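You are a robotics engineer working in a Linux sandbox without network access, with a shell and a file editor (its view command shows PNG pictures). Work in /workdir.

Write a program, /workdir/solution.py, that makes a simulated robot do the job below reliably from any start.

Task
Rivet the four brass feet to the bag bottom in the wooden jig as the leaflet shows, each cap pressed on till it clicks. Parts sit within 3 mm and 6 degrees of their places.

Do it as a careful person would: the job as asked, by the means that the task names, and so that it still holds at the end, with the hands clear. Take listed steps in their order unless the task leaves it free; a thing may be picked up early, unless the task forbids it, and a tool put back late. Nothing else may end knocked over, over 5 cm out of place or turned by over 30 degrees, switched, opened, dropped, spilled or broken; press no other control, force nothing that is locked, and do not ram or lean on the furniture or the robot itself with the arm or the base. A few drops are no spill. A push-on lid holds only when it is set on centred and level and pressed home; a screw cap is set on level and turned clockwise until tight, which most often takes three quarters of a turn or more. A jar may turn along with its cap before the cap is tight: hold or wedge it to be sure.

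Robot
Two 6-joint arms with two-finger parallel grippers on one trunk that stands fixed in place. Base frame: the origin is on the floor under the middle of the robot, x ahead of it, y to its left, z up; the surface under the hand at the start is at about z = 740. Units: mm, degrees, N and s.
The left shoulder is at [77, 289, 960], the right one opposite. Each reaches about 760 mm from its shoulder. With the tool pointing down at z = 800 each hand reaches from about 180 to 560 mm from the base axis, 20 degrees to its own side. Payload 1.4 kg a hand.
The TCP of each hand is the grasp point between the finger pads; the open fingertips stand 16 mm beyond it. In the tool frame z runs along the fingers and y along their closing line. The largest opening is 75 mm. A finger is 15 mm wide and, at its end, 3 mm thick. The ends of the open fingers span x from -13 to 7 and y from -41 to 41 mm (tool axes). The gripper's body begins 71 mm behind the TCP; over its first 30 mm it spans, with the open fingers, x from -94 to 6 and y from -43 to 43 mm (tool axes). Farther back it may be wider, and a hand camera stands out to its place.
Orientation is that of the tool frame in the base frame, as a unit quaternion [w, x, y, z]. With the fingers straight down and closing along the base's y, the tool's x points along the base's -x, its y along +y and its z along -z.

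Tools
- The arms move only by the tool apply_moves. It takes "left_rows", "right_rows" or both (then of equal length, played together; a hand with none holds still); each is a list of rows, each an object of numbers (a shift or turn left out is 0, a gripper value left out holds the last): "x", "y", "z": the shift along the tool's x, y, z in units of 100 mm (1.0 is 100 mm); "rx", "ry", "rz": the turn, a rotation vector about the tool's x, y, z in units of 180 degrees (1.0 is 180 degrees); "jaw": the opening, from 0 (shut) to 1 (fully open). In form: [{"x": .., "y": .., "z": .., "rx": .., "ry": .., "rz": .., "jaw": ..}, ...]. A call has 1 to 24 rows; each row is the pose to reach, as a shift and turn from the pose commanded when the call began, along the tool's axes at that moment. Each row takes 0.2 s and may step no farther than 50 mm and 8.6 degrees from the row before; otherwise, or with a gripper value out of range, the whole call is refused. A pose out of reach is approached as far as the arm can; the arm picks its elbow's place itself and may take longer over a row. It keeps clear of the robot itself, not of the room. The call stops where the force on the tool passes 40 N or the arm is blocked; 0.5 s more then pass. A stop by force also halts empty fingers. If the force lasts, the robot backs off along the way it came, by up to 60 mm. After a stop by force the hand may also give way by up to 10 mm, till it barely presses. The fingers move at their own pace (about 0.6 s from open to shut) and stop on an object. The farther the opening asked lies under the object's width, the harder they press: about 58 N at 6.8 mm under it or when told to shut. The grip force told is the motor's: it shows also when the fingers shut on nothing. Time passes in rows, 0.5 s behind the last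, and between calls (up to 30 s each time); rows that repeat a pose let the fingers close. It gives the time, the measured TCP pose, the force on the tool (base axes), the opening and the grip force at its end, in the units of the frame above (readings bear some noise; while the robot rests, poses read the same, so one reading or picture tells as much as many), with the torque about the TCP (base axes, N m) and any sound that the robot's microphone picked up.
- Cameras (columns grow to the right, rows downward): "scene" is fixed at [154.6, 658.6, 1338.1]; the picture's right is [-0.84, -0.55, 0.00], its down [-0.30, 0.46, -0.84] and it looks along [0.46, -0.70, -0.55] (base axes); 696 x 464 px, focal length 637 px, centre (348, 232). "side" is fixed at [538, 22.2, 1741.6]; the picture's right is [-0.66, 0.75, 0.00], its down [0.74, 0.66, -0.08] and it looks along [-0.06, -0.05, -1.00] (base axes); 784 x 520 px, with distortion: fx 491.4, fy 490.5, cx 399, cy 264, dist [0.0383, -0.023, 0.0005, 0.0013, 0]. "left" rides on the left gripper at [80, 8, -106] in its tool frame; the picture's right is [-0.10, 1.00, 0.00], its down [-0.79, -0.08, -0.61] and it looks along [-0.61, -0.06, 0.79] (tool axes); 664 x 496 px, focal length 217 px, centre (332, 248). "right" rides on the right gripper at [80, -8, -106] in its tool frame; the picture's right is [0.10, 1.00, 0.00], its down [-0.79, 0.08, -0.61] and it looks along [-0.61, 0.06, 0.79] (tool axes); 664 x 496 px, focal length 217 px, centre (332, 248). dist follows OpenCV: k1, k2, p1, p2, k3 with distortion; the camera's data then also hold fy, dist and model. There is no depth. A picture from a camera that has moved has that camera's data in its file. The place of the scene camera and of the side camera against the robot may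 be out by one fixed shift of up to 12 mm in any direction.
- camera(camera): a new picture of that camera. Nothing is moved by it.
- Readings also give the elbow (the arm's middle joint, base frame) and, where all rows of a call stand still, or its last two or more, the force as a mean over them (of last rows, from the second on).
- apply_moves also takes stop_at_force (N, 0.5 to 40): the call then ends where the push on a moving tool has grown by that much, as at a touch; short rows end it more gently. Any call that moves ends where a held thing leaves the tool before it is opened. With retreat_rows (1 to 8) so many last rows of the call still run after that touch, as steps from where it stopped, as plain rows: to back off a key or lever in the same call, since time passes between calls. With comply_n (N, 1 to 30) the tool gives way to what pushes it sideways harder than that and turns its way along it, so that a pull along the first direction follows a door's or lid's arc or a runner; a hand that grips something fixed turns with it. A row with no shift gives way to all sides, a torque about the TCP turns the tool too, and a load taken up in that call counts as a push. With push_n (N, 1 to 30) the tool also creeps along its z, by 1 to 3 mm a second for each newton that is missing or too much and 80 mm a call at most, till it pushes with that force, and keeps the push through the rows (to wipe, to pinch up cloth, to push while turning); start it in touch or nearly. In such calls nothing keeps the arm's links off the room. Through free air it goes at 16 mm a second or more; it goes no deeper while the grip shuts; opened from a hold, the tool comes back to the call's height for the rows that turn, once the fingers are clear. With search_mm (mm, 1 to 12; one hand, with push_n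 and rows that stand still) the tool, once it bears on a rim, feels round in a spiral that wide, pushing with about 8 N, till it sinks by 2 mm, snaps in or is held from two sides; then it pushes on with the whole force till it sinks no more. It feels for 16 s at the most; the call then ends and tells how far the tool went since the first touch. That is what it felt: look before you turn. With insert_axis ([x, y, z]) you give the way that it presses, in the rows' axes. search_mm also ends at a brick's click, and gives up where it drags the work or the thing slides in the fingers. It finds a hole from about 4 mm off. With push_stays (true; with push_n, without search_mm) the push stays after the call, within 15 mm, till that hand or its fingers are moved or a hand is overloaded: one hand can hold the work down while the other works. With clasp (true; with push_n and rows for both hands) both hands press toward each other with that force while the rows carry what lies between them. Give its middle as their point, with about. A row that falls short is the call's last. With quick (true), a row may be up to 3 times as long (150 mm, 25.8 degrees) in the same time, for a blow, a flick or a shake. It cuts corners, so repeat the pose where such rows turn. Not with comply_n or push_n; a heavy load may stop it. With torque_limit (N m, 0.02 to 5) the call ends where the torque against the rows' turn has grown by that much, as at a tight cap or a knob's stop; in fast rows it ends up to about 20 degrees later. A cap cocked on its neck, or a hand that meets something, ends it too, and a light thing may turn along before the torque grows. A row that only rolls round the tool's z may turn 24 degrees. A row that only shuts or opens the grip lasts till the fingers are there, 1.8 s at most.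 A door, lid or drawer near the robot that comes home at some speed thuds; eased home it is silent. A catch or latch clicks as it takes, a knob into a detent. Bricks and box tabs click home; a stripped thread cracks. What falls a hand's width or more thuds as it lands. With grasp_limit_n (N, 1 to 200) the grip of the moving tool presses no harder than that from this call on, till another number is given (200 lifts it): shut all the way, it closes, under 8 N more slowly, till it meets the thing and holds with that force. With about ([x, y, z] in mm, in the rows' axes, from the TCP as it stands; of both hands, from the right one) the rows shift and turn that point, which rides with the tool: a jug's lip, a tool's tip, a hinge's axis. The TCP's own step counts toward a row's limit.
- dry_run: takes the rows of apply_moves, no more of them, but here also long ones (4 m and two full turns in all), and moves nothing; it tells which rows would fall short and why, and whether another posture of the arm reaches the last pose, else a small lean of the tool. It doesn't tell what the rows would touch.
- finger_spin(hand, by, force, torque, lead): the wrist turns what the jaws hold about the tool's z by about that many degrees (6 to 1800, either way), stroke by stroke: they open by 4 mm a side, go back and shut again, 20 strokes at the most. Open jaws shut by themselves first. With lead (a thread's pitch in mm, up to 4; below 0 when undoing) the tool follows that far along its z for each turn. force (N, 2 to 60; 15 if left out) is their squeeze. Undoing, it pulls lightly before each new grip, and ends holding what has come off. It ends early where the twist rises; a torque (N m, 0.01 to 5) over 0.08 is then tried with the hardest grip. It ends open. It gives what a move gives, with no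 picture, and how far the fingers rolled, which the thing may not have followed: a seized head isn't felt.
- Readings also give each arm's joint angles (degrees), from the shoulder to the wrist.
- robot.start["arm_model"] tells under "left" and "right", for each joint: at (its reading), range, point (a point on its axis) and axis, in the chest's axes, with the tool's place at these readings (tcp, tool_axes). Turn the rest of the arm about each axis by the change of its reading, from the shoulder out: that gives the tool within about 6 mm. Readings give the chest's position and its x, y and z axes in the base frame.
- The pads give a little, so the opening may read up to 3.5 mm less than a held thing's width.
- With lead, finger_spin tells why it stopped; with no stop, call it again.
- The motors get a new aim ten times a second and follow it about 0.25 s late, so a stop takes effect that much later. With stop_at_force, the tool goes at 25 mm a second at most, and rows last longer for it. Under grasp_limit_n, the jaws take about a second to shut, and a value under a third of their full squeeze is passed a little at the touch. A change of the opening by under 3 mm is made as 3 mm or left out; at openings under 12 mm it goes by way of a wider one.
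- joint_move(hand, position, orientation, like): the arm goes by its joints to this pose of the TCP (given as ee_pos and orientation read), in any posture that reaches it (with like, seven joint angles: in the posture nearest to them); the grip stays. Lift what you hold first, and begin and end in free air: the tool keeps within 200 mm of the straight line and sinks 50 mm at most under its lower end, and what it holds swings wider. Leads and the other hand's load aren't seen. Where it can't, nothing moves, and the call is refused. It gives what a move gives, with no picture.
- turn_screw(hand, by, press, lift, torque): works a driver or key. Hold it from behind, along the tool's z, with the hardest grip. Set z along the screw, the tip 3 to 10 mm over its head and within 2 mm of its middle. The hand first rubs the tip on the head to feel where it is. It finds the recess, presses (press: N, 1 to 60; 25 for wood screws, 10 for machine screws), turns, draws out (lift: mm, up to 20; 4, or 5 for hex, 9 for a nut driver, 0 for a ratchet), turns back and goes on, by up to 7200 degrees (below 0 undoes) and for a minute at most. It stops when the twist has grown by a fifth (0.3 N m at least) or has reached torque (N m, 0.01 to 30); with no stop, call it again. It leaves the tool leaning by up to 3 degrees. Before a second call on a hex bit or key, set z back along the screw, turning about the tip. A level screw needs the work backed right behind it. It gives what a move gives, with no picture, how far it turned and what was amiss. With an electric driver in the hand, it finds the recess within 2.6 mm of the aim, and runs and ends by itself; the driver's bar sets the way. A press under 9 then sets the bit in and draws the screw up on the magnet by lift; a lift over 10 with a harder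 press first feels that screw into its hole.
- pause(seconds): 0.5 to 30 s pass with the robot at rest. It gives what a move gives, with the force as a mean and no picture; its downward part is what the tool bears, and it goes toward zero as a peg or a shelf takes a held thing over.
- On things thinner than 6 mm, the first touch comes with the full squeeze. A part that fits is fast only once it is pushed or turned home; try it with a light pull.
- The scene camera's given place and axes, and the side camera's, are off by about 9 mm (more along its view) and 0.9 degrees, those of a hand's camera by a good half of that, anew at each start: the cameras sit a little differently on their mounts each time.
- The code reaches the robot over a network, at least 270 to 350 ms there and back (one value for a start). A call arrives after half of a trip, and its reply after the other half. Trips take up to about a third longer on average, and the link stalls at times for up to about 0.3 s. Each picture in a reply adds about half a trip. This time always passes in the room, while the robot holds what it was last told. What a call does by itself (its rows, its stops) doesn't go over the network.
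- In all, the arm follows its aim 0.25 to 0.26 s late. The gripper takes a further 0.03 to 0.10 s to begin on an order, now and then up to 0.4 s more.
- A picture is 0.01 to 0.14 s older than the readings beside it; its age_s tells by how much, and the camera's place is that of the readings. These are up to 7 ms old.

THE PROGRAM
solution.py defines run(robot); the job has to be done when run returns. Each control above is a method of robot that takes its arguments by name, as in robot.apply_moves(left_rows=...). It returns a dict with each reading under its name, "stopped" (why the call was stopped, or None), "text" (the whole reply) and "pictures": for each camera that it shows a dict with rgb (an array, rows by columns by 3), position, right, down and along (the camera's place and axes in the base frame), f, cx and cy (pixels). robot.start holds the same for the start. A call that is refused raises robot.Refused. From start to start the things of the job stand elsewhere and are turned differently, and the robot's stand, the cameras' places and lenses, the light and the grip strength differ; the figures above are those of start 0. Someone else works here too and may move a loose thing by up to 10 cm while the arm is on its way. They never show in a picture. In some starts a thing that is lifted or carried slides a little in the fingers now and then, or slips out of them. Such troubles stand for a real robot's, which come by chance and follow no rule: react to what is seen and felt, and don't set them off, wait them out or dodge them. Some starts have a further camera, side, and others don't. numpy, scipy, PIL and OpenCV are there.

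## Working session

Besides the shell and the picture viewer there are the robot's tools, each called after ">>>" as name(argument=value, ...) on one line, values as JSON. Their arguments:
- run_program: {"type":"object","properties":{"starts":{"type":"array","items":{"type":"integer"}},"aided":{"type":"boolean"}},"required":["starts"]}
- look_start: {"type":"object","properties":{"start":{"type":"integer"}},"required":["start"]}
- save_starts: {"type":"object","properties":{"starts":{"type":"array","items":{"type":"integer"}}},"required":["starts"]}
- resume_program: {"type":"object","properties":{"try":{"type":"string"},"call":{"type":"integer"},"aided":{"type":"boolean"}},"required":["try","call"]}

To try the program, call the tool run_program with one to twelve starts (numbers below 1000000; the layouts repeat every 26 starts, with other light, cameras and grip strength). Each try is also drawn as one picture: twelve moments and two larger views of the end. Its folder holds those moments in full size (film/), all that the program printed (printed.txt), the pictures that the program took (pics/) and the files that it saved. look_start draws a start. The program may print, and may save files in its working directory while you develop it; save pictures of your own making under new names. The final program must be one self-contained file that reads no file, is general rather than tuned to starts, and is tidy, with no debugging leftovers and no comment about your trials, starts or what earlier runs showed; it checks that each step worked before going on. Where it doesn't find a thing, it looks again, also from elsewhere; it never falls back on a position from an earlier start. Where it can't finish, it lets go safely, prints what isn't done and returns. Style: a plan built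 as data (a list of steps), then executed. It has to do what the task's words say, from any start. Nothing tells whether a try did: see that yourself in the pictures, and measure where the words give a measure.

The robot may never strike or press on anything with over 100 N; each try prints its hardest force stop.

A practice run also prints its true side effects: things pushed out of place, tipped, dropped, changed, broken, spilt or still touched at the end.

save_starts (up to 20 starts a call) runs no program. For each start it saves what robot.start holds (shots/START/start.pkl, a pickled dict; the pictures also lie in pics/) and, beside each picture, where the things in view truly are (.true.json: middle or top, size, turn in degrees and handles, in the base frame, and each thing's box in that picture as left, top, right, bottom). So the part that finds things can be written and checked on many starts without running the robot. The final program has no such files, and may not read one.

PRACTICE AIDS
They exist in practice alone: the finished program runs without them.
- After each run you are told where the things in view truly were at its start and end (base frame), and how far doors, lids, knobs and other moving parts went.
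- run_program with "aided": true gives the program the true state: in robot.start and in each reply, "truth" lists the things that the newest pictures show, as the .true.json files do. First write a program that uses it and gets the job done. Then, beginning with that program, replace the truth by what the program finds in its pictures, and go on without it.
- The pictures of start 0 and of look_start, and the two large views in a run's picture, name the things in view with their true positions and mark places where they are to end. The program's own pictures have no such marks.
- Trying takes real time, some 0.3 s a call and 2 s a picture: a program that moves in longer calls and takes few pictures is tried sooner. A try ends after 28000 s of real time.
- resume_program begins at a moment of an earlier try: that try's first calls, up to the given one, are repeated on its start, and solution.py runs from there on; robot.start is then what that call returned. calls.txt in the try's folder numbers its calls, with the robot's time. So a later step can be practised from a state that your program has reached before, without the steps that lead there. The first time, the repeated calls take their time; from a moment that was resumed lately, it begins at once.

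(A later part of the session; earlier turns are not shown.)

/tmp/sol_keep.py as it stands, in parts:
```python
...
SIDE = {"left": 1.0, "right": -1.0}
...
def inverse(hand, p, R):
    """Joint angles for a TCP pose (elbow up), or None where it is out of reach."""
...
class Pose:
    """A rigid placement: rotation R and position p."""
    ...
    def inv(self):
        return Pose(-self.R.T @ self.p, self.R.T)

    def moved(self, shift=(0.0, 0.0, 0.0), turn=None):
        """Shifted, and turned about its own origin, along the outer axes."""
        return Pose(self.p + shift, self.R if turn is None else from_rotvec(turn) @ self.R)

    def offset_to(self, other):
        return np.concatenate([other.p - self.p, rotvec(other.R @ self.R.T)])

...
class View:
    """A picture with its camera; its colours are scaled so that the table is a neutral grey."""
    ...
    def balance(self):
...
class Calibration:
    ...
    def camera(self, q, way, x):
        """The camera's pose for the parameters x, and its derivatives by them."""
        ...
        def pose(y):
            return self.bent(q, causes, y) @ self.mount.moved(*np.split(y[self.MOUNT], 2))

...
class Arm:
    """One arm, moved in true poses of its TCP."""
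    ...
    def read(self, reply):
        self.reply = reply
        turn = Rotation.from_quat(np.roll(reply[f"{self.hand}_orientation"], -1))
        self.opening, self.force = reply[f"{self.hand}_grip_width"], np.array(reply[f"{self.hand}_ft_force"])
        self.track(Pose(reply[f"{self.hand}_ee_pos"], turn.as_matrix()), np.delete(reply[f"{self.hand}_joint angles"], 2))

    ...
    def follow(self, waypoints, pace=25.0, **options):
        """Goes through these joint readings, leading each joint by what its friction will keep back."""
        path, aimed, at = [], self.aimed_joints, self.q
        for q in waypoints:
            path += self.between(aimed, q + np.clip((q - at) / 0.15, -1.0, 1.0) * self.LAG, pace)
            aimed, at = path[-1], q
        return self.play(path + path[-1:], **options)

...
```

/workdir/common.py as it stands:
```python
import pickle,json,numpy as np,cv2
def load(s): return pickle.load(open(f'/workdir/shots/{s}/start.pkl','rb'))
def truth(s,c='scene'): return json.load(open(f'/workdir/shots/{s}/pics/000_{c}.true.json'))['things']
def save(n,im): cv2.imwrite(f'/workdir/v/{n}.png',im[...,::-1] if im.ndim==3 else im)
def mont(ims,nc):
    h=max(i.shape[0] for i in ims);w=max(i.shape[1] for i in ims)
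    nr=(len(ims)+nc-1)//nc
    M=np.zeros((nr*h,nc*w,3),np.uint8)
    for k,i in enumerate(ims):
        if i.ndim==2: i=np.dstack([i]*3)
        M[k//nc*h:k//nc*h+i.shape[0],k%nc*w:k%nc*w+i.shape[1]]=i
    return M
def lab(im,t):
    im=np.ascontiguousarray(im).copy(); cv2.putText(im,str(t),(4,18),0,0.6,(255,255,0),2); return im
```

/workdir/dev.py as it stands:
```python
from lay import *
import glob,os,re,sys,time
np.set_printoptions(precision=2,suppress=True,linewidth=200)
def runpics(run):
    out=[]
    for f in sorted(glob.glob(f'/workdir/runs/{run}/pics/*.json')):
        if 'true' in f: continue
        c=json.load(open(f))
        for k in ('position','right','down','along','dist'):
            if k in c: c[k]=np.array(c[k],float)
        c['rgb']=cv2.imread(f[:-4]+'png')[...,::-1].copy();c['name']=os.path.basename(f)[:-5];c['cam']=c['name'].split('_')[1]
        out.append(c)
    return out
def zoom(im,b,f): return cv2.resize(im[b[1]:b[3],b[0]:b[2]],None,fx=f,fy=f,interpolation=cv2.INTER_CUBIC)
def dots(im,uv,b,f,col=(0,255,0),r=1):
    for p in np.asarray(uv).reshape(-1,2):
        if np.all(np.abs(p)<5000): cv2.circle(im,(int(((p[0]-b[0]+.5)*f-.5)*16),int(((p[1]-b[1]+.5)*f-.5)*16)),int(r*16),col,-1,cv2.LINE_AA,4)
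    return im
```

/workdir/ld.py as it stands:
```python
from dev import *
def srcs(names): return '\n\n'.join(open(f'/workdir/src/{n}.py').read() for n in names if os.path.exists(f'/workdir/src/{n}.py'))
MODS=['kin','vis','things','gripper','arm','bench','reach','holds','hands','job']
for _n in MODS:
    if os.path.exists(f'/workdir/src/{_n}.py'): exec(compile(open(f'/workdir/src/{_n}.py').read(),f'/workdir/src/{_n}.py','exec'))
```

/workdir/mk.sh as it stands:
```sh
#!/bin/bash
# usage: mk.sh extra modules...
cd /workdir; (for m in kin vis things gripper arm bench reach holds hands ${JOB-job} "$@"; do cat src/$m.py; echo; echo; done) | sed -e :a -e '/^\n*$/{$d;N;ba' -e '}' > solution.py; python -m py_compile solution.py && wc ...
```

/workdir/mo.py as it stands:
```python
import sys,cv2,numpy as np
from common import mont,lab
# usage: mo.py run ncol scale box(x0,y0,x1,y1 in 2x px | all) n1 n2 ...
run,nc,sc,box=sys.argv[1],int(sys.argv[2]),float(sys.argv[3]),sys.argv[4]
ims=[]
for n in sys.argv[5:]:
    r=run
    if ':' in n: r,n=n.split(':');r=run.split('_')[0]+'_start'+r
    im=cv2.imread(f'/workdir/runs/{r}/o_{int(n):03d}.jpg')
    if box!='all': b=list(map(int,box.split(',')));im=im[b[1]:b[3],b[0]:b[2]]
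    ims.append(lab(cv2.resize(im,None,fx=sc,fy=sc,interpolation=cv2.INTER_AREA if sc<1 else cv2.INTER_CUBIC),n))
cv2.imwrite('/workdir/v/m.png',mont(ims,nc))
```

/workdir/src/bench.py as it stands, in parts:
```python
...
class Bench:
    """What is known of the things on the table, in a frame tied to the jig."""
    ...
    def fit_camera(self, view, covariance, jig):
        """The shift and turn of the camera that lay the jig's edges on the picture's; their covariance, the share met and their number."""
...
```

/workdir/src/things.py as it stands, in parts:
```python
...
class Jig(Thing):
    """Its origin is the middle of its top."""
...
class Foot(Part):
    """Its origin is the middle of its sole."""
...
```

```bash
cd /workdir; lg(){ grep -v "^  File\|^    [a-z~^]*[(~^]\|^     *[~^]" runs/$1/log.txt | grep -v "  cam " | awk "/$2/{c++} c>=${3:-1}" | awk '/Traceback/{exit} {print}' | cut -c1-200; }; lg 014_start2 "== lay_plate"
```

```text
== lay_plate #130
 TAKE right red panel at [613.   8. 754.] lean-25 roll3 yaw-90 grip [63.9 -0.1 44.8] q [ 14.  79.  33.  55.  67. 106.]
  look #133 anchored
    fit red panel [615.6   7.6 754. ] d[ 2.53  0.07  0.   -0.   -0.    0.13] share 0.57 n173
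  glide #134 t238 F[ 1.  0. -0.] w74.8 g0 to [613.1 -69.2 781.6] err [-1.32 -0.77 -6.74 -0.07  0.54  0.03]
  look #135 
    fit red panel [618.5   7.  754. ] d[ 2.86 -0.66  0.   -0.    0.   -0.2 ] share 0.54 n143
  glide #136 t241 F[-3. -1.  1.] w74.8 g0 to [615.7 -69.8 767.6] err [-1.77  0.01 -1.84 -0.08  0.71  0.2 ]
  glide #137 t242 F[3. 1. 0.] w74.8 g0 to [615.7 -69.8 767.6] err [-2.01 -0.06 -8.44 -0.06  0.96 -0.17]
  glide #138 t243 F[-2.  0. -1.] w74.8 g0 to [615.7 -69.8 767.6] err [-0.45  0.23  0.09  0.01  0.09  0.37]
  CALL #139 t245 F[3. 1. 0.] w58.2 g14 {'grasp_limit_n': 15.0} None [] {}
  look #140 
    fit red panel [614.3   8.  753.6] d[ 0.26  1.12  0.3   0.51 -0.28  0.07] share 0.40 n117
    load at [614.3   8.  753.6] tilt 0.5 grip [67.06  0.25 42.66]
  glide #141 t248 F[ 3.  2. -1.] w58.2 g14 to [611.8 -70.7 794.1] err [0.65 0.19 1.5  0.12 0.01 0.05]
  look #142 
    fit red panel [614.1   8.3 784. ] d[ 0.19  0.74  0.31 -0.45 -0.3  -0.04] share 0.44 n117
    load at [614.1   8.3 784. ] tilt 0.3 grip [67.86  0.43 42.7 ]
 PUT red panel at [514.6 -29.7 765. ]
  look #144 anchored
    fit red panel [512.9 -31.  795. ] d[ 0.27  0.2   0.08 -0.37 -0.39 -0.22] share 0.48 n117
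    load at [512.9 -31.  795. ] tilt 0.8 grip [68.07  0.71 42.71]
  glide #145 t255 F[ 0.  1. -0.] w58.2 g14 to [ 514.9 -109.5  795.6] err [-1.05 -0.96 -4.18 -0.4   0.51  0.17]
  look #146 
    fit red panel [513.  -31.2 781.2] d[ 0.34  0.21  0.2  -0.4  -0.49 -0.12] share 0.48 n117
    load at [513.  -31.2 781.2] tilt 0.8 grip [68.34  1.06 42.62]
  glide #147 t257 F[-0.  1.  0.] w58.2 g14 to [ 514.9 -109.8  791.3] err [-0.62 -0.97 -3.12 -0.28  0.34  0.11]
  glide #148 t258 F[-0. -1. -1.] w58.2 g14 to [ 514.9 -109.8  791.3] err [-0.64 -0.38 -1.72 -0.21  0.42  0.11]
  glide #149 t259 F[-1.  0.  0.] w58.2 g14 to [ 514.9 -109.8  791.3] err [-0.64 -0.37 -1.62 -0.21  0.42  0.11]
  glide #150 t260 F[-1. -1.  0.] w58.2 g14 to [ 514.9 -109.8  791.3] err [-0.64 -0.37 -1.62 -0.21  0.42  0.11]
  glide #151 t263 F[-1. -1.  2.] w58.0 g14 to [ 514.9 -109.8  772.3] err [-0.58  0.74  3.08  0.36  0.64  0.25]
  look #152 anchored
    fit red panel [514.2 -29.4 767.2] d[ 0.81  0.63 -0.03 -0.23 -0.75 -1.13] share 0.62 n109
    load at [514.2 -29.4 767.2] tilt 0.2 grip [68.88  1.88 42.92]
  glide #154 t267 F[-0.  0. -1.] w68.0 g0 to [ 513.8 -109.3  805.7] err [-0.78 -0.38 -2.88 -0.09  0.44 -0.06]
 look #156 anchored
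== lay_plate #156
 == slide_rest #156
  TAKE left rest at [658.   6. 754.] lean30 roll-0 yaw-2 grip [-40.8 -45.   31.6] q [ 25.  71.  44.  36. 101.  21.]
   look #159 
     fit rest [656.9   6.8 754. ] d[-1.09  0.44  0.    0.   -0.    0.26] share 0.66 n226
   glide #160 t287 F[0. 0. 0.] w27.6 g0 to [606.8  52.9 775. ] err [-3.1  -0.76 -7.5  -0.01  0.53 -0.1 ]
   look #161 
     fit rest [654.1   6.5 754. ] d[-2.89 -0.25  0.   -0.    0.   -0.43] share 0.51 n239
   glide #162 t290 F[-1. -0.  0.] w27.6 g0 to [604.3  53.  761. ] err [ 0.8  -1.    0.21 -0.08 -0.18  0.17]
   CALL #163 t291 F[-1.  1. -0.] w9.0 g35 {'grasp_limit_n': 40.0} None [] {}
   look #164 
     fit rest [654.4   6.3 754.9] d[ 0.28 -0.16  0.41 -0.5   0.38  0.03] share 0.50 n157
     load at [654.4   6.3 754.9] tilt 0.6 grip [-40.74 -44.2   29.93]
  glide #165 t296 F[ 4. -2.  0.] w9.0 g36 to [553.9 131.2 759.9] err [ 3.39 -4.9   0.78 -0.88 -1.03 -0.32]
  glide #167 t300 F[0. 0. 0.] w22.0 g0 to [557.1 126.4 789.4] err [-0.08 -0.33 -3.55 -0.13 -0.15  0.08]
  look #169 
    fit stiffener [659.6 119.1 754. ] d[ 1.42  4.86 -0.    0.    0.    0.76] share 0.95 n197
    fit rest [621.4 104.5 754. ] d[2.04 3.46 0.   0.   0.   0.56] share 0.91 n223
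 == rake #169
  look #171 
    fit stiffener [660.1 119.8 754. ] d[ 0.5   0.7  -0.   -0.    0.   -0.23] share 0.92 n198
  glide #172 t309 F[0. 0. 0.] w44.0 g0 to [686.9 129.4 778.3] err [ 0.52 -1.39 -1.98 -0.11 -0.01 -0.12]
  glide #173 t310 F[0. 0. 0.] w44.0 g0 to [686.9 129.4 778.3] err [ 0.21 -1.29 -1.07 -0.11 -0.02 -0.12]
  glide #174 t312 F[-1. -1.  0.] w44.0 g0 to [686.9 129.4 768.3] err [ 0.68 -0.84 -0.54 -0.17 -0.28 -0.16]
  look #175 
  look #178 
  glide #179 t321 F[-2.  1.  1.] w44.0 g0 to [612.2  97.6 801.4] err [ 2.05 -0.71 -1.38  0.08 -0.32  0.32]
  look #181 
    fit stiffener [680.2  68.1 754. ] d[111.49 -17.54   0.    -0.    -0.     5.21] share 0.43 n184
  !! rake Lost('the stiffener is not where it was')
 !! lay_plate Lost('the stiffener is not where it was')
```

```bash
cd /workdir; python mo.py 014_start2 3 0.5 all 133 146 156 171 175 178 181 4:149 14:138 12:84 7:3 13:40
```

```text
(no output)
```

View /workdir/v/m.png

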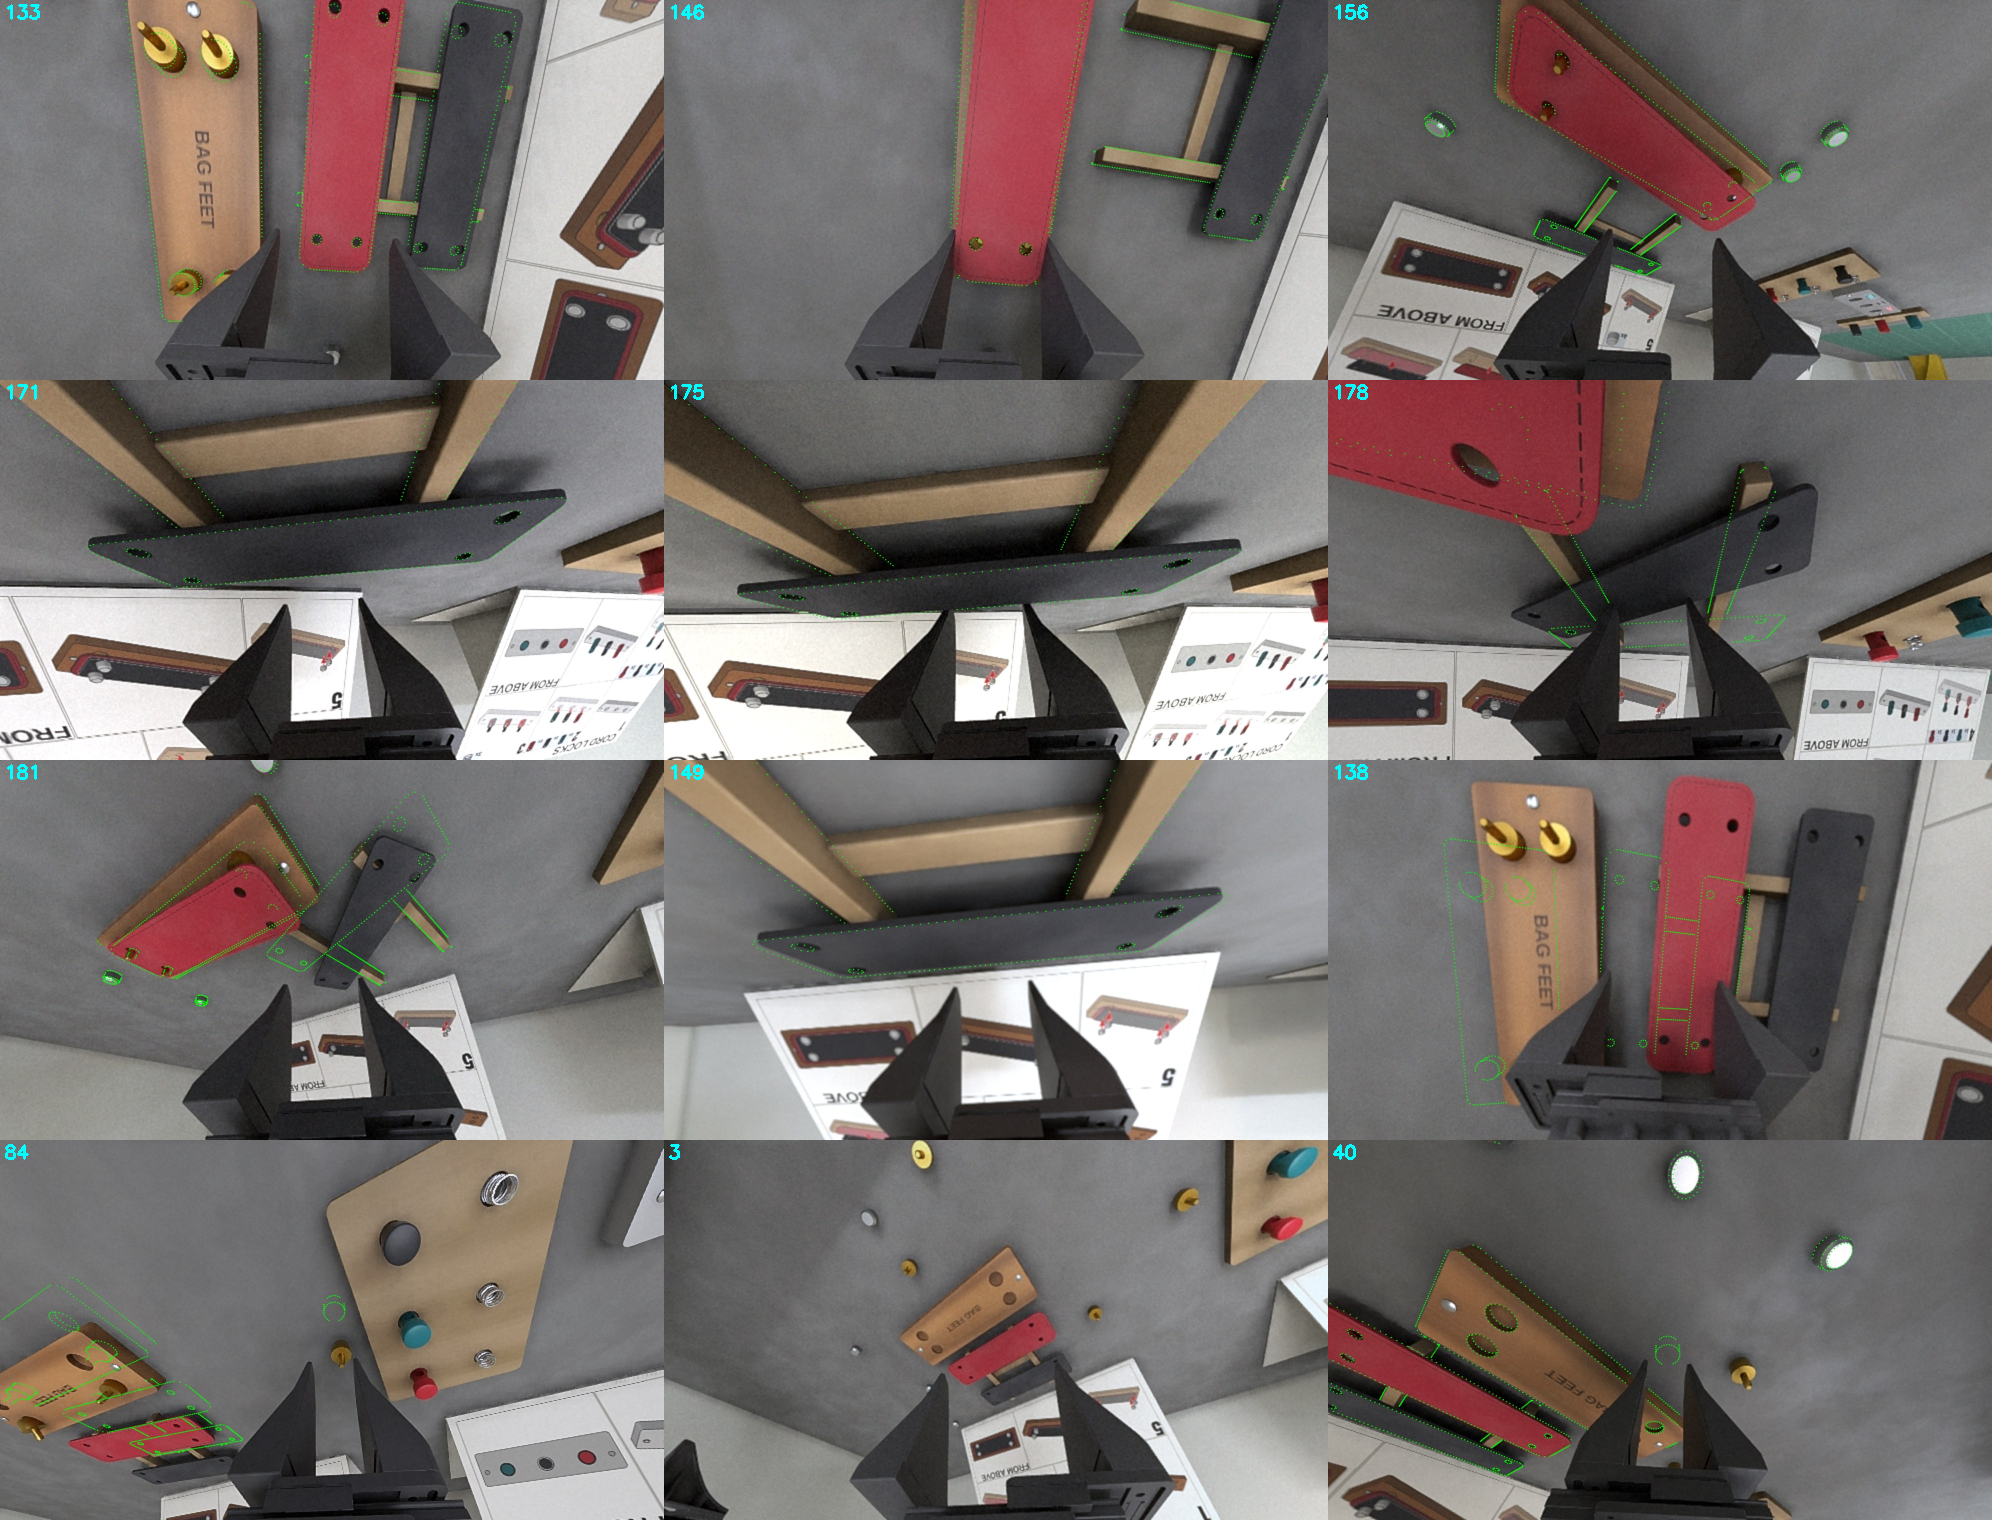

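```bash
cd /workdir; awk '/== seat_part/{exit} {print}' runs/014_start12/log.txt | cut -c1-120; grep -n "TAKE" runs/014_start12/log.txt runs/014_start14/log.txt | cut -c1-170; ls runs/014_start12/pics | tail -3; tail -4 runs/014_start12/calls.txt; tail -5 runs/014_start14/calls.txt; sed -n '/== lay_plate/,$p' runs/014_start14/log.txt | head -12 | cut -c1-200; sed -n '/== seat_part #81/,$p' runs/014_start12/log.txt | head -12 | cut -c1-200
```

```text
== survey #0
 look #3 
   fit jig [530.3 -94.8 756. ] d[  50.3  -124.83    0.      0.     -0.      2.26] share 0.35 n370
   cam [ 4.79 17.97  3.25  3.54  1.31  1.74] share 0.98 n352
   fit jig [523.3 297.  756. ] d[ -7.04 391.83  -0.    -0.     0.     0.37] share 0.26 n195
   cam [ 0.77 -1.19 -1.31 -0.57 -0.16  0.28] share 0.37 n193
   fit jig [ 532.3 -141.5  756. ] d[   8.99 -438.47   -0.     -0.     -0.     -0.37] share 0.61 n353
   cam [ 19.81 -19.51  -6.7    1.65   2.61   0.66] share 0.99 n329
   cam [ 26.15 -20.84  -2.23   1.89   3.91   0.72] share 1.00 n316
   cam [ 4.55 -0.63  4.52  0.65  0.08  0.55] share 0.98 n350
 look #5 anchored
   cam [-0.82  0.49 -1.15 -0.01 -0.4   0.07] share 0.95 n414
 look #7 anchored
   cam [-0.42  1.42 -1.24  0.11  0.19 -0.06] share 0.98 n337
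 look #9 anchored
   cam [ 1.62 -0.54  0.57  0.1   0.04 -0.05] share 0.99 n160
 look #11 anchored
   cam [ 0.51  0.12  0.14 -0.09  0.14  0.11] share 0.93 n312
 look #13 anchored
   cam [ 0.06 -0.    0.06 -0.    0.01 -0.  ] share 1.00 n100
 look #15 anchored
   cam [ 0.05  1.25  1.3   0.12 -0.12 -0.02] share 0.95 n153
 look #17 anchored
   cam [-0.47 -1.45 -0.54  0.01  0.04 -0.06] share 0.94 n397
 look #19 anchored
   cam [ 1.13  0.45  0.43 -0.05  0.03  0.16] share 0.99 n353
   cam [ 0.71  0.15  0.1   0.05 -0.1   0.17] share 0.93 n414
   cam [-0.46  0.87 -0.69 -0.01 -0.01  0.09] share 0.98 n337
   cam [ 0.95 -0.98  0.3   0.17  0.06 -0.02] share 0.99 n160
   cam [ 0.81 -0.33 -0.35 -0.06  0.22  0.16] share 0.94 n311
   cam [ 0.26  0.01  0.47 -0.02 -0.06 -0.02] share 0.99 n98
   cam [-0.07  1.44  1.17  0.08 -0.05  0.12] share 0.96 n154
   cam [-0.18 -0.88  0.02  0.13  0.01  0.1 ] share 0.94 n397
   cam [ 1.27  0.41  0.35 -0.06  0.03  0.14] share 0.99 n354
   cam [ 0.81  0.12  0.11  0.04 -0.08  0.16] share 0.93 n414
   cam [-0.31  0.85 -0.83 -0.05  0.01  0.08] share 0.98 n337
   cam [ 1.04 -1.    0.28  0.18  0.07 -0.03] share 0.99 n160
   cam [ 0.8  -0.34 -0.29 -0.05  0.2   0.14] share 0.94 n311
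   cam [ 0.22  0.01  0.47 -0.04 -0.05 -0.  ] share 0.98 n100
   cam [-0.    1.43  1.12  0.07 -0.03  0.11] share 0.96 n154
   cam [-0.11 -0.9   0.03  0.13  0.03  0.09] share 0.94 n397
   cam [ 34.03 -31.31  -5.58  -0.42   3.37   2.21] share 1.00 n321
 look #22 anchored
   cam [ 1.41  3.96  1.51 -0.87  0.23 -0.2 ] share 0.98 n318
 look #24 anchored
   cam [-0.33 -2.28 -0.66  0.22  0.69  0.36] share 1.00 n229
 look #26 anchored
   cam [ 1.55  0.8   0.42  0.15 -0.06  0.03] share 0.98 n297
 look #28 anchored
   cam [ 1.66  0.08  1.37 -0.11  0.    0.04] share 0.98 n214
 look #30 anchored
   cam [-0.67  1.34  1.99  0.57 -0.13  0.19] share 0.97 n252
 look #32 anchored
   cam [ 0.21 -0.48  0.04 -0.04 -0.14 -0.06] share 0.98 n104
 look #34 anchored
   cam [-1.31 -0.22  0.   -0.03 -0.16  0.  ] share 0.99 n409
 look #36 anchored
   cam [ 1.45 -0.54 -0.78  0.22  0.15  0.05] share 1.00 n321
   cam [ 0.9   0.51 -0.02 -0.14  0.15 -0.17] share 0.98 n318
   cam [ 0.73 -0.45 -0.54  0.09  0.16  0.19] share 0.99 n228
   cam [ 0.4   0.08 -0.26  0.15  0.    0.13] share 0.98 n297
   cam [ 1.25 -0.09  0.31 -0.12  0.05  0.04] share 0.93 n214
   cam [0.36 0.2  1.31 0.1  0.17 0.06] share 0.97 n252
   cam [-0.64 -0.27  0.62 -0.07 -0.29 -0.09] share 0.99 n104
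   cam [-0.49 -0.02 -0.09 -0.01 -0.12 -0.  ] share 0.99 n409
   cam [ 1.46 -0.56 -0.79  0.23  0.16  0.04] share 1.00 n321
   cam [ 0.92  0.5   0.01 -0.13  0.16 -0.17] share 0.98 n318
   cam [ 0.88 -0.48 -0.59  0.1   0.2   0.19] share 0.99 n229
   cam [ 0.47  0.07 -0.29  0.15  0.03  0.13] share 0.99 n297
   cam [ 0.36 -0.28  0.61 -0.09 -0.02  0.02] share 0.88 n214
   cam [0.5  0.21 1.36 0.09 0.19 0.06] share 0.97 n252
   cam [-0.62 -0.28  0.64 -0.07 -0.28 -0.09] share 0.99 n104
   cam [-0.33 -0.05 -0.04 -0.   -0.07  0.  ] share 0.99 n409
runs/014_start12/log.txt:75: TAKE right foot at [449. -10. 740.] lean10 roll0 yaw45 grip [ 4.6  0.  34.6] q [41. 57. 65. 45. 89. -2.]
runs/014_start12/log.txt:114: TAKE right foot at [ 603. -292.  740.] lean15 roll-0 yaw0 grip [ 6.5  0.  34.6] q [ 3. 58. 64. 40. 91.  5.]
runs/014_start12/log.txt:156: TAKE left foot at [589. 157. 740.] lean10 roll0 yaw-15 grip [ 4.6  0.  34.6] q [14. 71. 39. 57. 89. -2.]
runs/014_start14/log.txt:75: TAKE right foot at [348.  -2. 740.] lean10 roll-0 yaw60 grip [ 4.6  0.  34.6] q [51. 43. 92. 31. 89. -5.]
runs/014_start14/log.txt:117: TAKE left foot at [395. 152. 740.] lean15 roll0 yaw-15 grip [ 6.5  0.  34.6] q [ 22.  29. 118.  17.  91.   6.]
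runs/014_start14/log.txt:159: TAKE right foot at [445. -24. 740.] lean5 roll0 yaw45 grip [ 2.8  0.  34.4] q [39. 59. 62. 50. 90. -1.]
runs/014_start14/log.txt:200: TAKE left foot at [430.  31. 740.] lean10 roll0 yaw-30 grip [ 4.6  0.  34.6] q [36. 48. 84. 37. 90.  5.]
runs/014_start14/log.txt:243: TAKE right red panel at [628.  -5. 754.] lean-30 roll3 yaw-88 grip [17.5 -0.1 25.5] q [ 16.  82.  29.  51.  63. 113.]
100_right.png
104_left.json
104_left.png
81 144.2 s camera
82 150.1 s apply_moves
83 154.3 s apply_moves
84 154.7 s camera
134 233.2 s apply_moves
135 233.6 s camera
136 238.6 s apply_moves
137 244.1 s apply_moves
138 244.4 s camera
== lay_plate #135
 TAKE right red panel at [628.  -5. 754.] lean-30 roll3 yaw-88 grip [17.5 -0.1 25.5] q [ 16.  82.  29.  51.  63. 113.]
    cam [-0.05  0.08 -0.01  0.03 -0.02  0.01] share 0.10 n199
  look #138 
    fit red panel [624.2   2.7 754. ] d[-3.64  8.18  0.   -0.   -0.    4.03] share 0.25 n157
  !! take Lost('the red panel is not where it was')
 !! lay_plate Lost('the red panel is not where it was')
Traceback (most recent call last):
  File "solution.py", line 1583, in run
    try: _run(_Proxy(robot))
         ~~~~^^^^^^^^^^^^^^^
  File "solution.py", line 1508, in run
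== seat_part #81
 TAKE left foot at [589. 157. 740.] lean10 roll0 yaw-15 grip [ 4.6  0.  34.6] q [14. 71. 39. 57. 89. -2.]
    cam [ 2.2  -0.87  1.55 -0.04 -0.34  0.16] share 0.14 n225
  look #84 
    fit foot [592.2 145.6 740. ] d[  2.8 -11.2   0.    0.    0.    0. ] share 0.00 n42
  !! take Lost('the foot is not where it was')
 !! seat_part Lost('the foot is not where it was')
Traceback (most recent call last):
  File "solution.py", line 1583, in run
    try: _run(_Proxy(robot))
         ~~~~^^^^^^^^^^^^^^^
  File "solution.py", line 1507, in run
```

```bash
cd /workdir; cat > t30.py <<'EOF'
from ld import *
import glob,json
for run,hand in (('014_start12','left'),('014_start14','right')):
    V=pickle.load(open(f'runs/{run}/views.pkl','rb'))
    S=pickle.load(open(f'runs/{run}/start.pkl','rb'))
    fs=sorted(glob.glob(f'runs/{run}/pics/*_{hand}.json'),key=lambda f:int(os.path.basename(f).split('_')[0]))
    fs=[f for f in fs if 'true' not in f]
    rd=Pose(S[hand+'_ee_pos'],Rotation.from_quat(np.roll(S[hand+'_orientation'],-1)).as_matrix())
    gm=rd.inv()@View(S['pictures'][hand]).given
    for f in fs[-3:]:
        j=json.load(open(f)); j['rgb']=np.zeros((2,2,3)); 
        if 'f' not in j: print(j.keys())
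        T=View(j).given@gm.inv()
        print(f,T.p.round(1),inverse(hand,T.p,T.R),j.get('age_s'), View(j).given.p.round(1))
    print(V[-1]['n'],V[-1]['p'])
EOF
python t30.py
```

```text
runs/014_start12/pics/022_left.json [579.2 -98.1 874. ] [37.19 60.54 49.09 21.08 88.95  0.25] 0.03 [479.5 -11.4 882.9]
runs/014_start12/pics/024_left.json [ 483.7 -127.5  850.2] [46.69 56.48 56.25 29.75 99.1  15.07] 0.051 [376.3 -57.7 883.7]
runs/014_start12/pics/104_left.json [576.2 169.  841.1] [14.15 69.78 26.29 70.07 89.23 -1.81] 0.048 [480.1 204.7 924.9]
84 [498.23 187.61 927.11]
runs/014_start14/pics/129_right.json [493.9 -85.5 783.5] [25.68 59.88 58.78 53.09 91.24 11.58] 0.09 [ 405.4 -116.6  877.1]
runs/014_start14/pics/134_right.json [506.7 -69.1 828.2] [27.44 50.24 67.01 44.35 92.56  8.51] 0.099 [ 406.4 -111.5  903.7]
runs/014_start14/pics/167_right.json [633.4 -20.  836.8] [ 16.05  79.63  21.74  55.35  63.46 113.12] 0.09 [599.8  -8.7 964.5]
138 [616.49 -19.95 967.26]
```

```bash
cd /workdir; cat >> t30.py <<'EOF'
    from PIL import Image
    j=json.load(open(fs[-1])); j['rgb']=np.array(Image.open(fs[-1][:-5]+'.png').convert('RGB'))
    v=View(j,Pose(V[-1]['p'],V[-1]['R'])); v.hidden=np.unpackbits(V[-1]['hidden']).reshape(v.hidden.shape); v.balance()
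    b=Bench()
    for n,p,R in V[-1]['things']:
        if n=='Jig': b.jig=Jig(Pose(p,R))
        if n=='Foot': b.feet.append(Foot(Pose(p,R)))
    x,cov,share,n=b.fit_camera(v,np.diag([20,20,20,4,4,4.])**2,b.jig)
    print(x.round(1),share,n)
    T0=v.pose@gm.inv();T1=v.pose.moved(x[:3],x[3:])@gm.inv()
    off=V[-1]['p']-View(j).given.p
    print(T0.offset_to(T1).round(1), inverse(hand,T0.p-off,T0.R),inverse(hand,T1.p-off,T1.R))
EOF
python t30.py; grep -B1 -A1 "#8[23]" runs/014_start12/log.txt | head
```

```text
runs/014_start12/pics/022_left.json [579.2 -98.1 874. ] [37.19 60.54 49.09 21.08 88.95  0.25] 0.03 [479.5 -11.4 882.9]
runs/014_start12/pics/024_left.json [ 483.7 -127.5  850.2] [46.69 56.48 56.25 29.75 99.1  15.07] 0.051 [376.3 -57.7 883.7]
runs/014_start12/pics/104_left.json [576.2 169.  841.1] [14.15 69.78 26.29 70.07 89.23 -1.81] 0.048 [480.1 204.7 924.9]
84 [498.23 187.61 927.11]
[-16.    1.  -14.1   1.    4.5  -0. ] 0.9541284403669725 218
[-23.4   2.6 -21.7   1.    4.5  -0. ] None [14.19 72.62 26.97 74.54 89.06 -0.67]
runs/014_start14/pics/129_right.json [493.9 -85.5 783.5] [25.68 59.88 58.78 53.09 91.24 11.58] 0.09 [ 405.4 -116.6  877.1]
runs/014_start14/pics/134_right.json [506.7 -69.1 828.2] [27.44 50.24 67.01 44.35 92.56  8.51] 0.099 [ 406.4 -111.5  903.7]
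runs/014_start14/pics/167_right.json [633.4 -20.  836.8] [ 16.05  79.63  21.74  55.35  63.46 113.12] 0.09 [599.8  -8.7 964.5]
138 [616.49 -19.95 967.26]
[-20.5  -9.9 -49.1  -2.9   7.5  -0.6] 0.9146341463414634 164
[-37.7 -16.7 -50.5  -2.9   7.5  -0.6] None [ 15.38  83.24  22.32  65.65  62.9  107.93]
```

View /workdir/runs/014_start14/film.png

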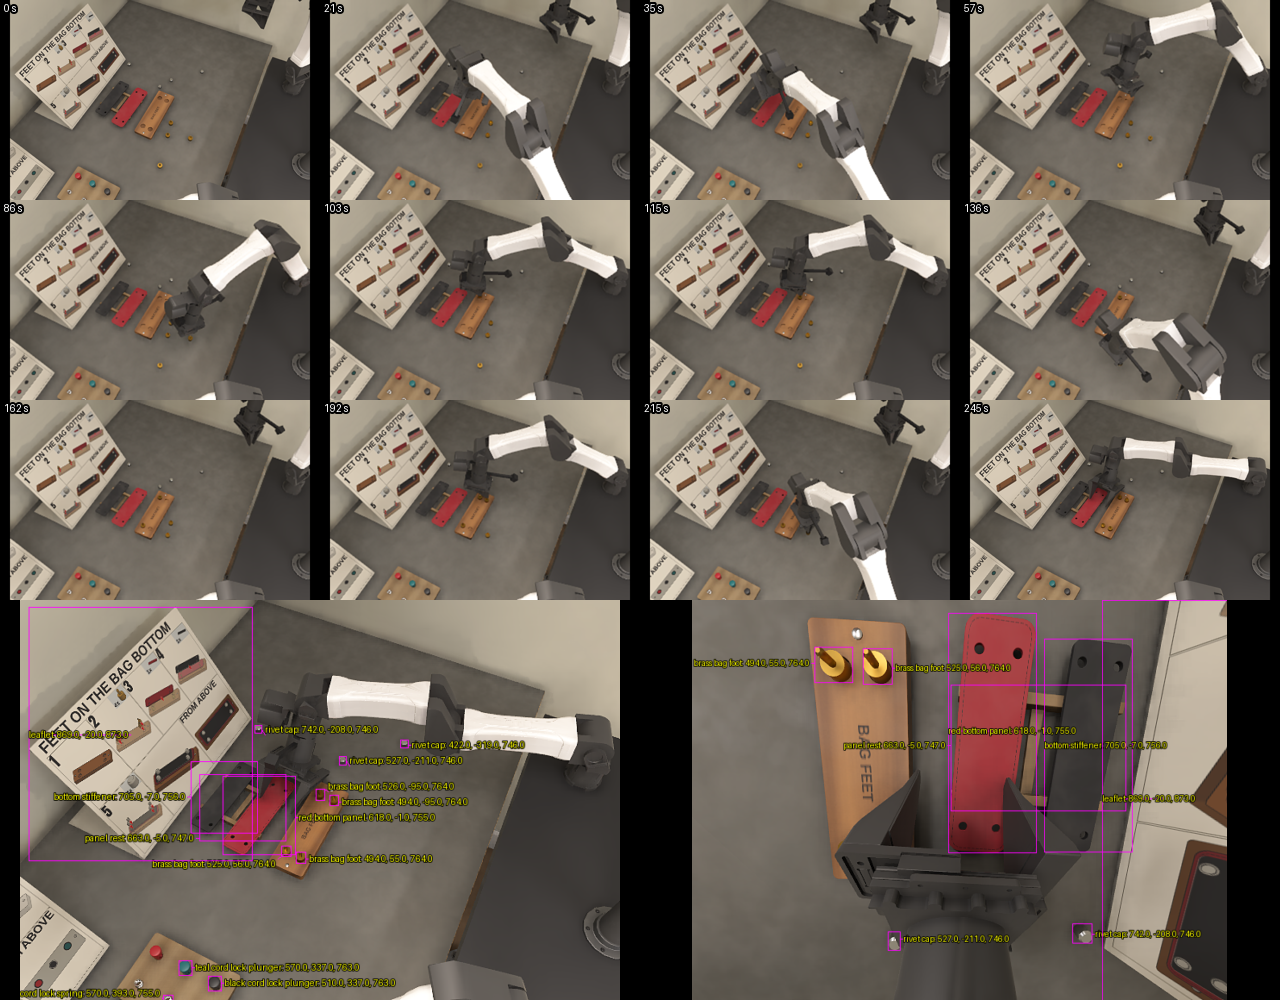

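```bash
cd /workdir; cat > t31.py <<'EOF'
from ld import *
import glob,json
np.set_printoptions(precision=1,suppress=True,linewidth=200)
for run,hand in (('014_start12','left'),('014_start14','right')):
    V=pickle.load(open(f'runs/{run}/views.pkl','rb'))
    S=pickle.load(open(f'runs/{run}/start.pkl','rb'))
    fs=sorted([f for f in glob.glob(f'runs/{run}/pics/*.json') if 'true' not in f and not os.path.basename(f).startswith('000')],key=lambda f:int(os.path.basename(f).split('_')[0]))
    rd=Pose(S[hand+'_ee_pos'],Rotation.from_quat(np.roll(S[hand+'_orientation'],-1)).as_matrix())
    gm=rd.inv()@View(S['pictures'][hand]).given
    print(len(fs),len(V))
    for f,v in list(zip(fs,V)):
        if hand not in f or 18<v['n']<80 and hand=='left' or 36<v['n']<125: 
            if v is not V[-1]: continue
        j=json.load(open(f)); j['rgb']=np.zeros((2,2,3)); 
        G=View(j).given;T=G@gm.inv()
        print(v['n'],os.path.basename(f),inverse(hand,T.p,T.R),G.offset_to(Pose(v['p'],v['R'])))
EOF
python t31.py
```

```text
34 34
3 004_left.json [33.5 36.3 59.  70.4 89.5  1.1] [ 24.9 -20.9  -1.3   1.6   2.8   0.7]
5 006_left.json [44.4 46.  45.2 60.2 90.1  0.6] [ 29.1 -19.9   0.3   3.    2.6   1.1]
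7 009_left.json [ 55.1  55.3  43.8  54.5 117.7  50.6] [ 34.6 -15.7  -3.8   3.8   1.9   1.2]
9 012_left.json [ 33.2  54.4  45.6  55.3  60.8 -50.5] [ 21.3 -17.9  -3.2   2.2   2.8   1. ]
11 014_left.json [ 2.3 30.7 80.1 40.7 88.5 -2.6] [ 13.2 -22.5   0.2  -0.    3.4   0.8]
13 017_left.json [  5.2   9.5 104.5  63.3  90.1  -4.2] [ 16.2 -27.1   2.8  -0.4   3.    1.1]
15 019_left.json [49.8 36.  76.1 64.7 89.4  0.9] [ 28.  -23.4   2.1   2.4   2.2   1.1]
17 022_left.json [37.2 60.5 49.1 21.1 89.   0.3] [ 26.4 -13.1  -2.8   3.    2.7   0.9]
84 104_left.json [14.1 69.8 26.3 70.1 89.2 -1.8] [ 18.1 -17.1   2.2   0.5   3.3   1.1]
50 50
22 028_right.json [31.7 52.2 35.2 78.  89.6  1.4] [ 22.6 -32.8   9.1  -1.3   2.9   4.7]
24 031_right.json [ 38.2  55.2  39.9  69.6 107.1  55.5] [  9.5 -30.    8.9  -3.1   3.6   4.3]
26 034_right.json [ 27.7  38.5  71.7  48.3  72.9 -40.4] [ 26.5 -25.7   6.9  -1.4   2.5   4.5]
28 036_right.json [ 7.4 31.5 80.9 39.1 93.2  7. ] [ 23.2 -21.6  10.2  -0.7   3.6   4.6]
30 039_right.json [ 14.6   8.4 108.6  59.3  90.7  10.9] [ 30.9 -33.7  16.1  -0.7   3.1   4.3]
32 041_right.json [53.  49.4 55.7 70.8 90.   9.3] [ 22.6 -37.1  14.6  -2.9   1.9   4.4]
34 044_right.json [27.6 55.5 54.4 30.9 94.4  6.3] [ 14.1 -26.    5.9  -2.5   3.2   4.5]
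36 046_right.json [34.2 57.5 51.8 47.8 97.8 22.3] [ 13.4 -30.3   9.9  -2.6   2.9   4.5]
138 167_right.json [ 16.1  79.6  21.7  55.4  63.5 113.1] [ 16.7 -11.3   2.8  -1.4   3.9   4.5]
```

```bash
cd /workdir; cat > solution.py <<'EOF'
def run(robot):
    print(robot.start['text'][:1500].split('truth')[0])
    r=robot.camera(camera='right'); p=r['pictures']['right']; print({k:v for k,v in p.items() if k!='rgb'})
    r=robot.pause(seconds=1.0); print(r['text'].split('truth')[0])
    r=robot.camera(camera='right'); p=r['pictures']['right']; print({k:v for k,v in p.items() if k!='rgb'})
EOF
```

```text
(no output)
```

>>> resume_program(try="014_start14", call=137)

```text
start 14: the program ran to its end; ended at 247 s after 3 calls; force stops 0; side effects: feet panel is still touched; picture: runs/015_start14/film.png
truly, at the start (base frame, mm): red bottom panel middle [618.0, -2.0, 755.0], turned -93.0 degrees; bottom stiffener middle [705.0, -7.0, 756.0], turned -93.0 degrees; brass bag foot middle [422.0, 46.0, 754.0], turned 69.0 degrees; brass bag foot middle [338.0, 19.0, 754.0], turned 164.0 degrees; brass bag foot middle [434.0, -9.0, 754.0], turned 118.0 degrees; brass bag foot middle [394.0, 170.0, 754.0], turned 134.0 degrees; rivet cap middle [556.0, -155.0, 746.0], turned -70.0 degrees; rivet cap middle [742.0, -208.0, 746.0], turned -155.0 degrees; rivet cap middle [527.0, -211.0, 746.0], turned 168.0 degrees; rivet cap middle [422.0, -319.0, 746.0], turned -33.0 degrees; cord lock spring middle [510.0, 393.0, 755.0], turned -90.0 degrees; black cord lock plunger middle [510.0, 337.0, 763.0], turned -90.0 degrees; cord lock spring middle [570.0, 393.0, 755.0], turned -90.0 degrees; teal cord lock plunger middle [570.0, 337.0, 763.0], turned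 -90.0 degrees; spring block middle [570.0, 365.0, 746.0], turned -90.0 degrees; cord lock spring middle [630.0, 393.0, 755.0], turned -90.0 degrees
truly, at the end (base frame, mm): red bottom panel middle [617.0, -1.0, 755.0], turned -94.0 degrees; bottom stiffener middle [704.0, -7.0, 756.0], turned -93.0 degrees; brass bag foot middle [494.0, 55.0, 764.0], turned 72.0 degrees; brass bag foot middle [526.0, -95.0, 764.0], turned 133.0 degrees; brass bag foot middle [494.0, -95.0, 764.0], turned 92.0 degrees; brass bag foot middle [525.0, 56.0, 764.0], turned 123.0 degrees; rivet cap middle [556.0, -155.0, 746.0], turned -70.0 degrees; rivet cap middle [742.0, -208.0, 746.0], turned -155.0 degrees; rivet cap middle [527.0, -211.0, 746.0], turned 168.0 degrees; rivet cap middle [422.0, -319.0, 746.0], turned -33.0 degrees; panel rest middle [662.0, -5.0, 747.0], turned -93.0 degrees; cord lock spring middle [510.0, 393.0, 755.0], turned -90.0 degrees; leaflet middle [869.0, -20.0, 873.0], turned -90.0 degrees; black cord lock plunger middle [510.0, 337.0, 763.0], turned -90.0 degrees; cord lock spring middle [570.0, 393.0, 755.0], turned -90.0 degrees; teal cord lock plunger middle [570.0, 337.0, 763.0], turned -90.0 degrees
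t: 244.1
left_ee_pos: [313.6, 455.7, 929.7]
left_orientation: [0.0, -0.236, 0.972, 0.016]
left_ft_force: [0.7, 1.0, -0.6]
left_moment: [-0.01, 0.0, 0.02]
left_grip_width: 17.7
left_grip_force: 0.0
left_joint angles: [-30.1, 15.6, 0.0, 98.2, 65.7, 91.8, -2.8]
left_elbow: [139.0, 345.9, 1214.0]
right_ee_pos: [626.5, -21.9, 824.4]
right_orientation: [-0.129, 0.689, 0.666, 0.257]
right_ft_force: [-3.3, -0.8, 2.4]
right_moment: [-0.01, -0.09, 0.03]
right_grip_width: 75.0
right_grip_force: 0.0
right_joint angles: [16.0, 80.0, 0.0, 23.0, 56.1, 63.3, 113.1]
right_elbow: [329.0, -223.0, 1006.0]
right joints allow a turn about the tool's z of: [0.0, 0.0]
chest position: [-0.1, 0.0, 959.9]
chest axes: [[1.0, 0.0, 0.0], [0.0, 1.0, 0.0], [0.0, 0.0, 1.0]]
{'position': array([599.8,  -9. , 964.5]), 'right': array([ 9.679e-01, -1.000e-04,  2.515e-01]), 'down': array([-0.0262, -0.9946,  0.0999]), 'along': array([ 0.2501, -0.1032, -0.9627]), 'f': 217.0, 'cx': 332.0, 'cy': 248.0, 'age_s': 0.09}
t: 246.5
left_ee_pos: [313.6, 455.6, 929.7]
left_orientation: [0.0, -0.236, 0.972, 0.016]
left_ft_force: [0.5, 0.4, 0.3]
left_mean force: [0.56, 0.21, -0.3]
left_moment: [-0.02, 0.0, 0.0]
left_grip_width: 17.7
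left_grip_force: 0.2
left_joint angles: [-30.1, 15.6, 0.0, 98.2, 65.7, 91.8, -2.8]
left_elbow: [139.0, 345.9, 1214.0]
right_ee_pos: [602.0, -28.4, 782.2]
right_orientation: [-0.159, 0.705, 0.66, 0.206]
right_ft_force: [-25.3, -6.1, 1.5]
right_mean force: [-14.92, -4.02, 2.18]
right_moment: [-0.01, -0.14, 0.02]
right_grip_width: 75.0
right_grip_force: 0.0
right_joint angles: [16.0, 79.8, 0.0, 30.9, 55.4, 63.0, 113.1]
right_elbow: [329.0, -223.0, 1007.0]
chest position: [-0.1, 0.0, 959.9]
chest axes: [[1.0, 0.0, 0.0], [0.0, 1.0, 0.0], [0.0, 0.0, 1.0]]
{'position': array([589.8, -12. , 913.4]), 'right': array([0.9952, 0.0076, 0.0976]), 'down': array([-0.0064, -0.9899,  0.142 ]), 'along': array([ 0.0977, -0.1419, -0.985 ]), 'f': 217.0, 'cx': 332.0, 'cy': 248.0, 'age_s': 0.093}
```

```bash
cd /workdir; cat > src/probe4.py <<'EOF'
def run(robot):
    np.set_printoptions(precision=1, suppress=True, linewidth=200)
    for hand in SIDE:
        arm = Arm(robot, hand)
        arm.follow([np.array([-5., 30, 80, 60, 90, 0])], 30.)
        for q2 in (44, 38, 34, 31, 28, 25, 22):
            q = np.array([-5., 78 - q2 / 2, q2, 60 - q2 / 2, 90, 0])
            arm.follow([q], 30.)
            out = [arm.q[2]]; z = [arm.reading.p[2]]
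            for k in range(5):
                arm.read(robot.pause(seconds=0.5)); out.append(arm.q[2]); z.append(arm.reading.p[2])
            print(hand[0], q2, np.array(out), 'z%.0f dz %.1f' % (z[0], np.ptp(z)))
        arm.follow([np.array([-25., 20, 90, 60, 90, 0])], 30.)
EOF
JOB= ./mk.sh probe4
```

```text
1388 solution.py
```

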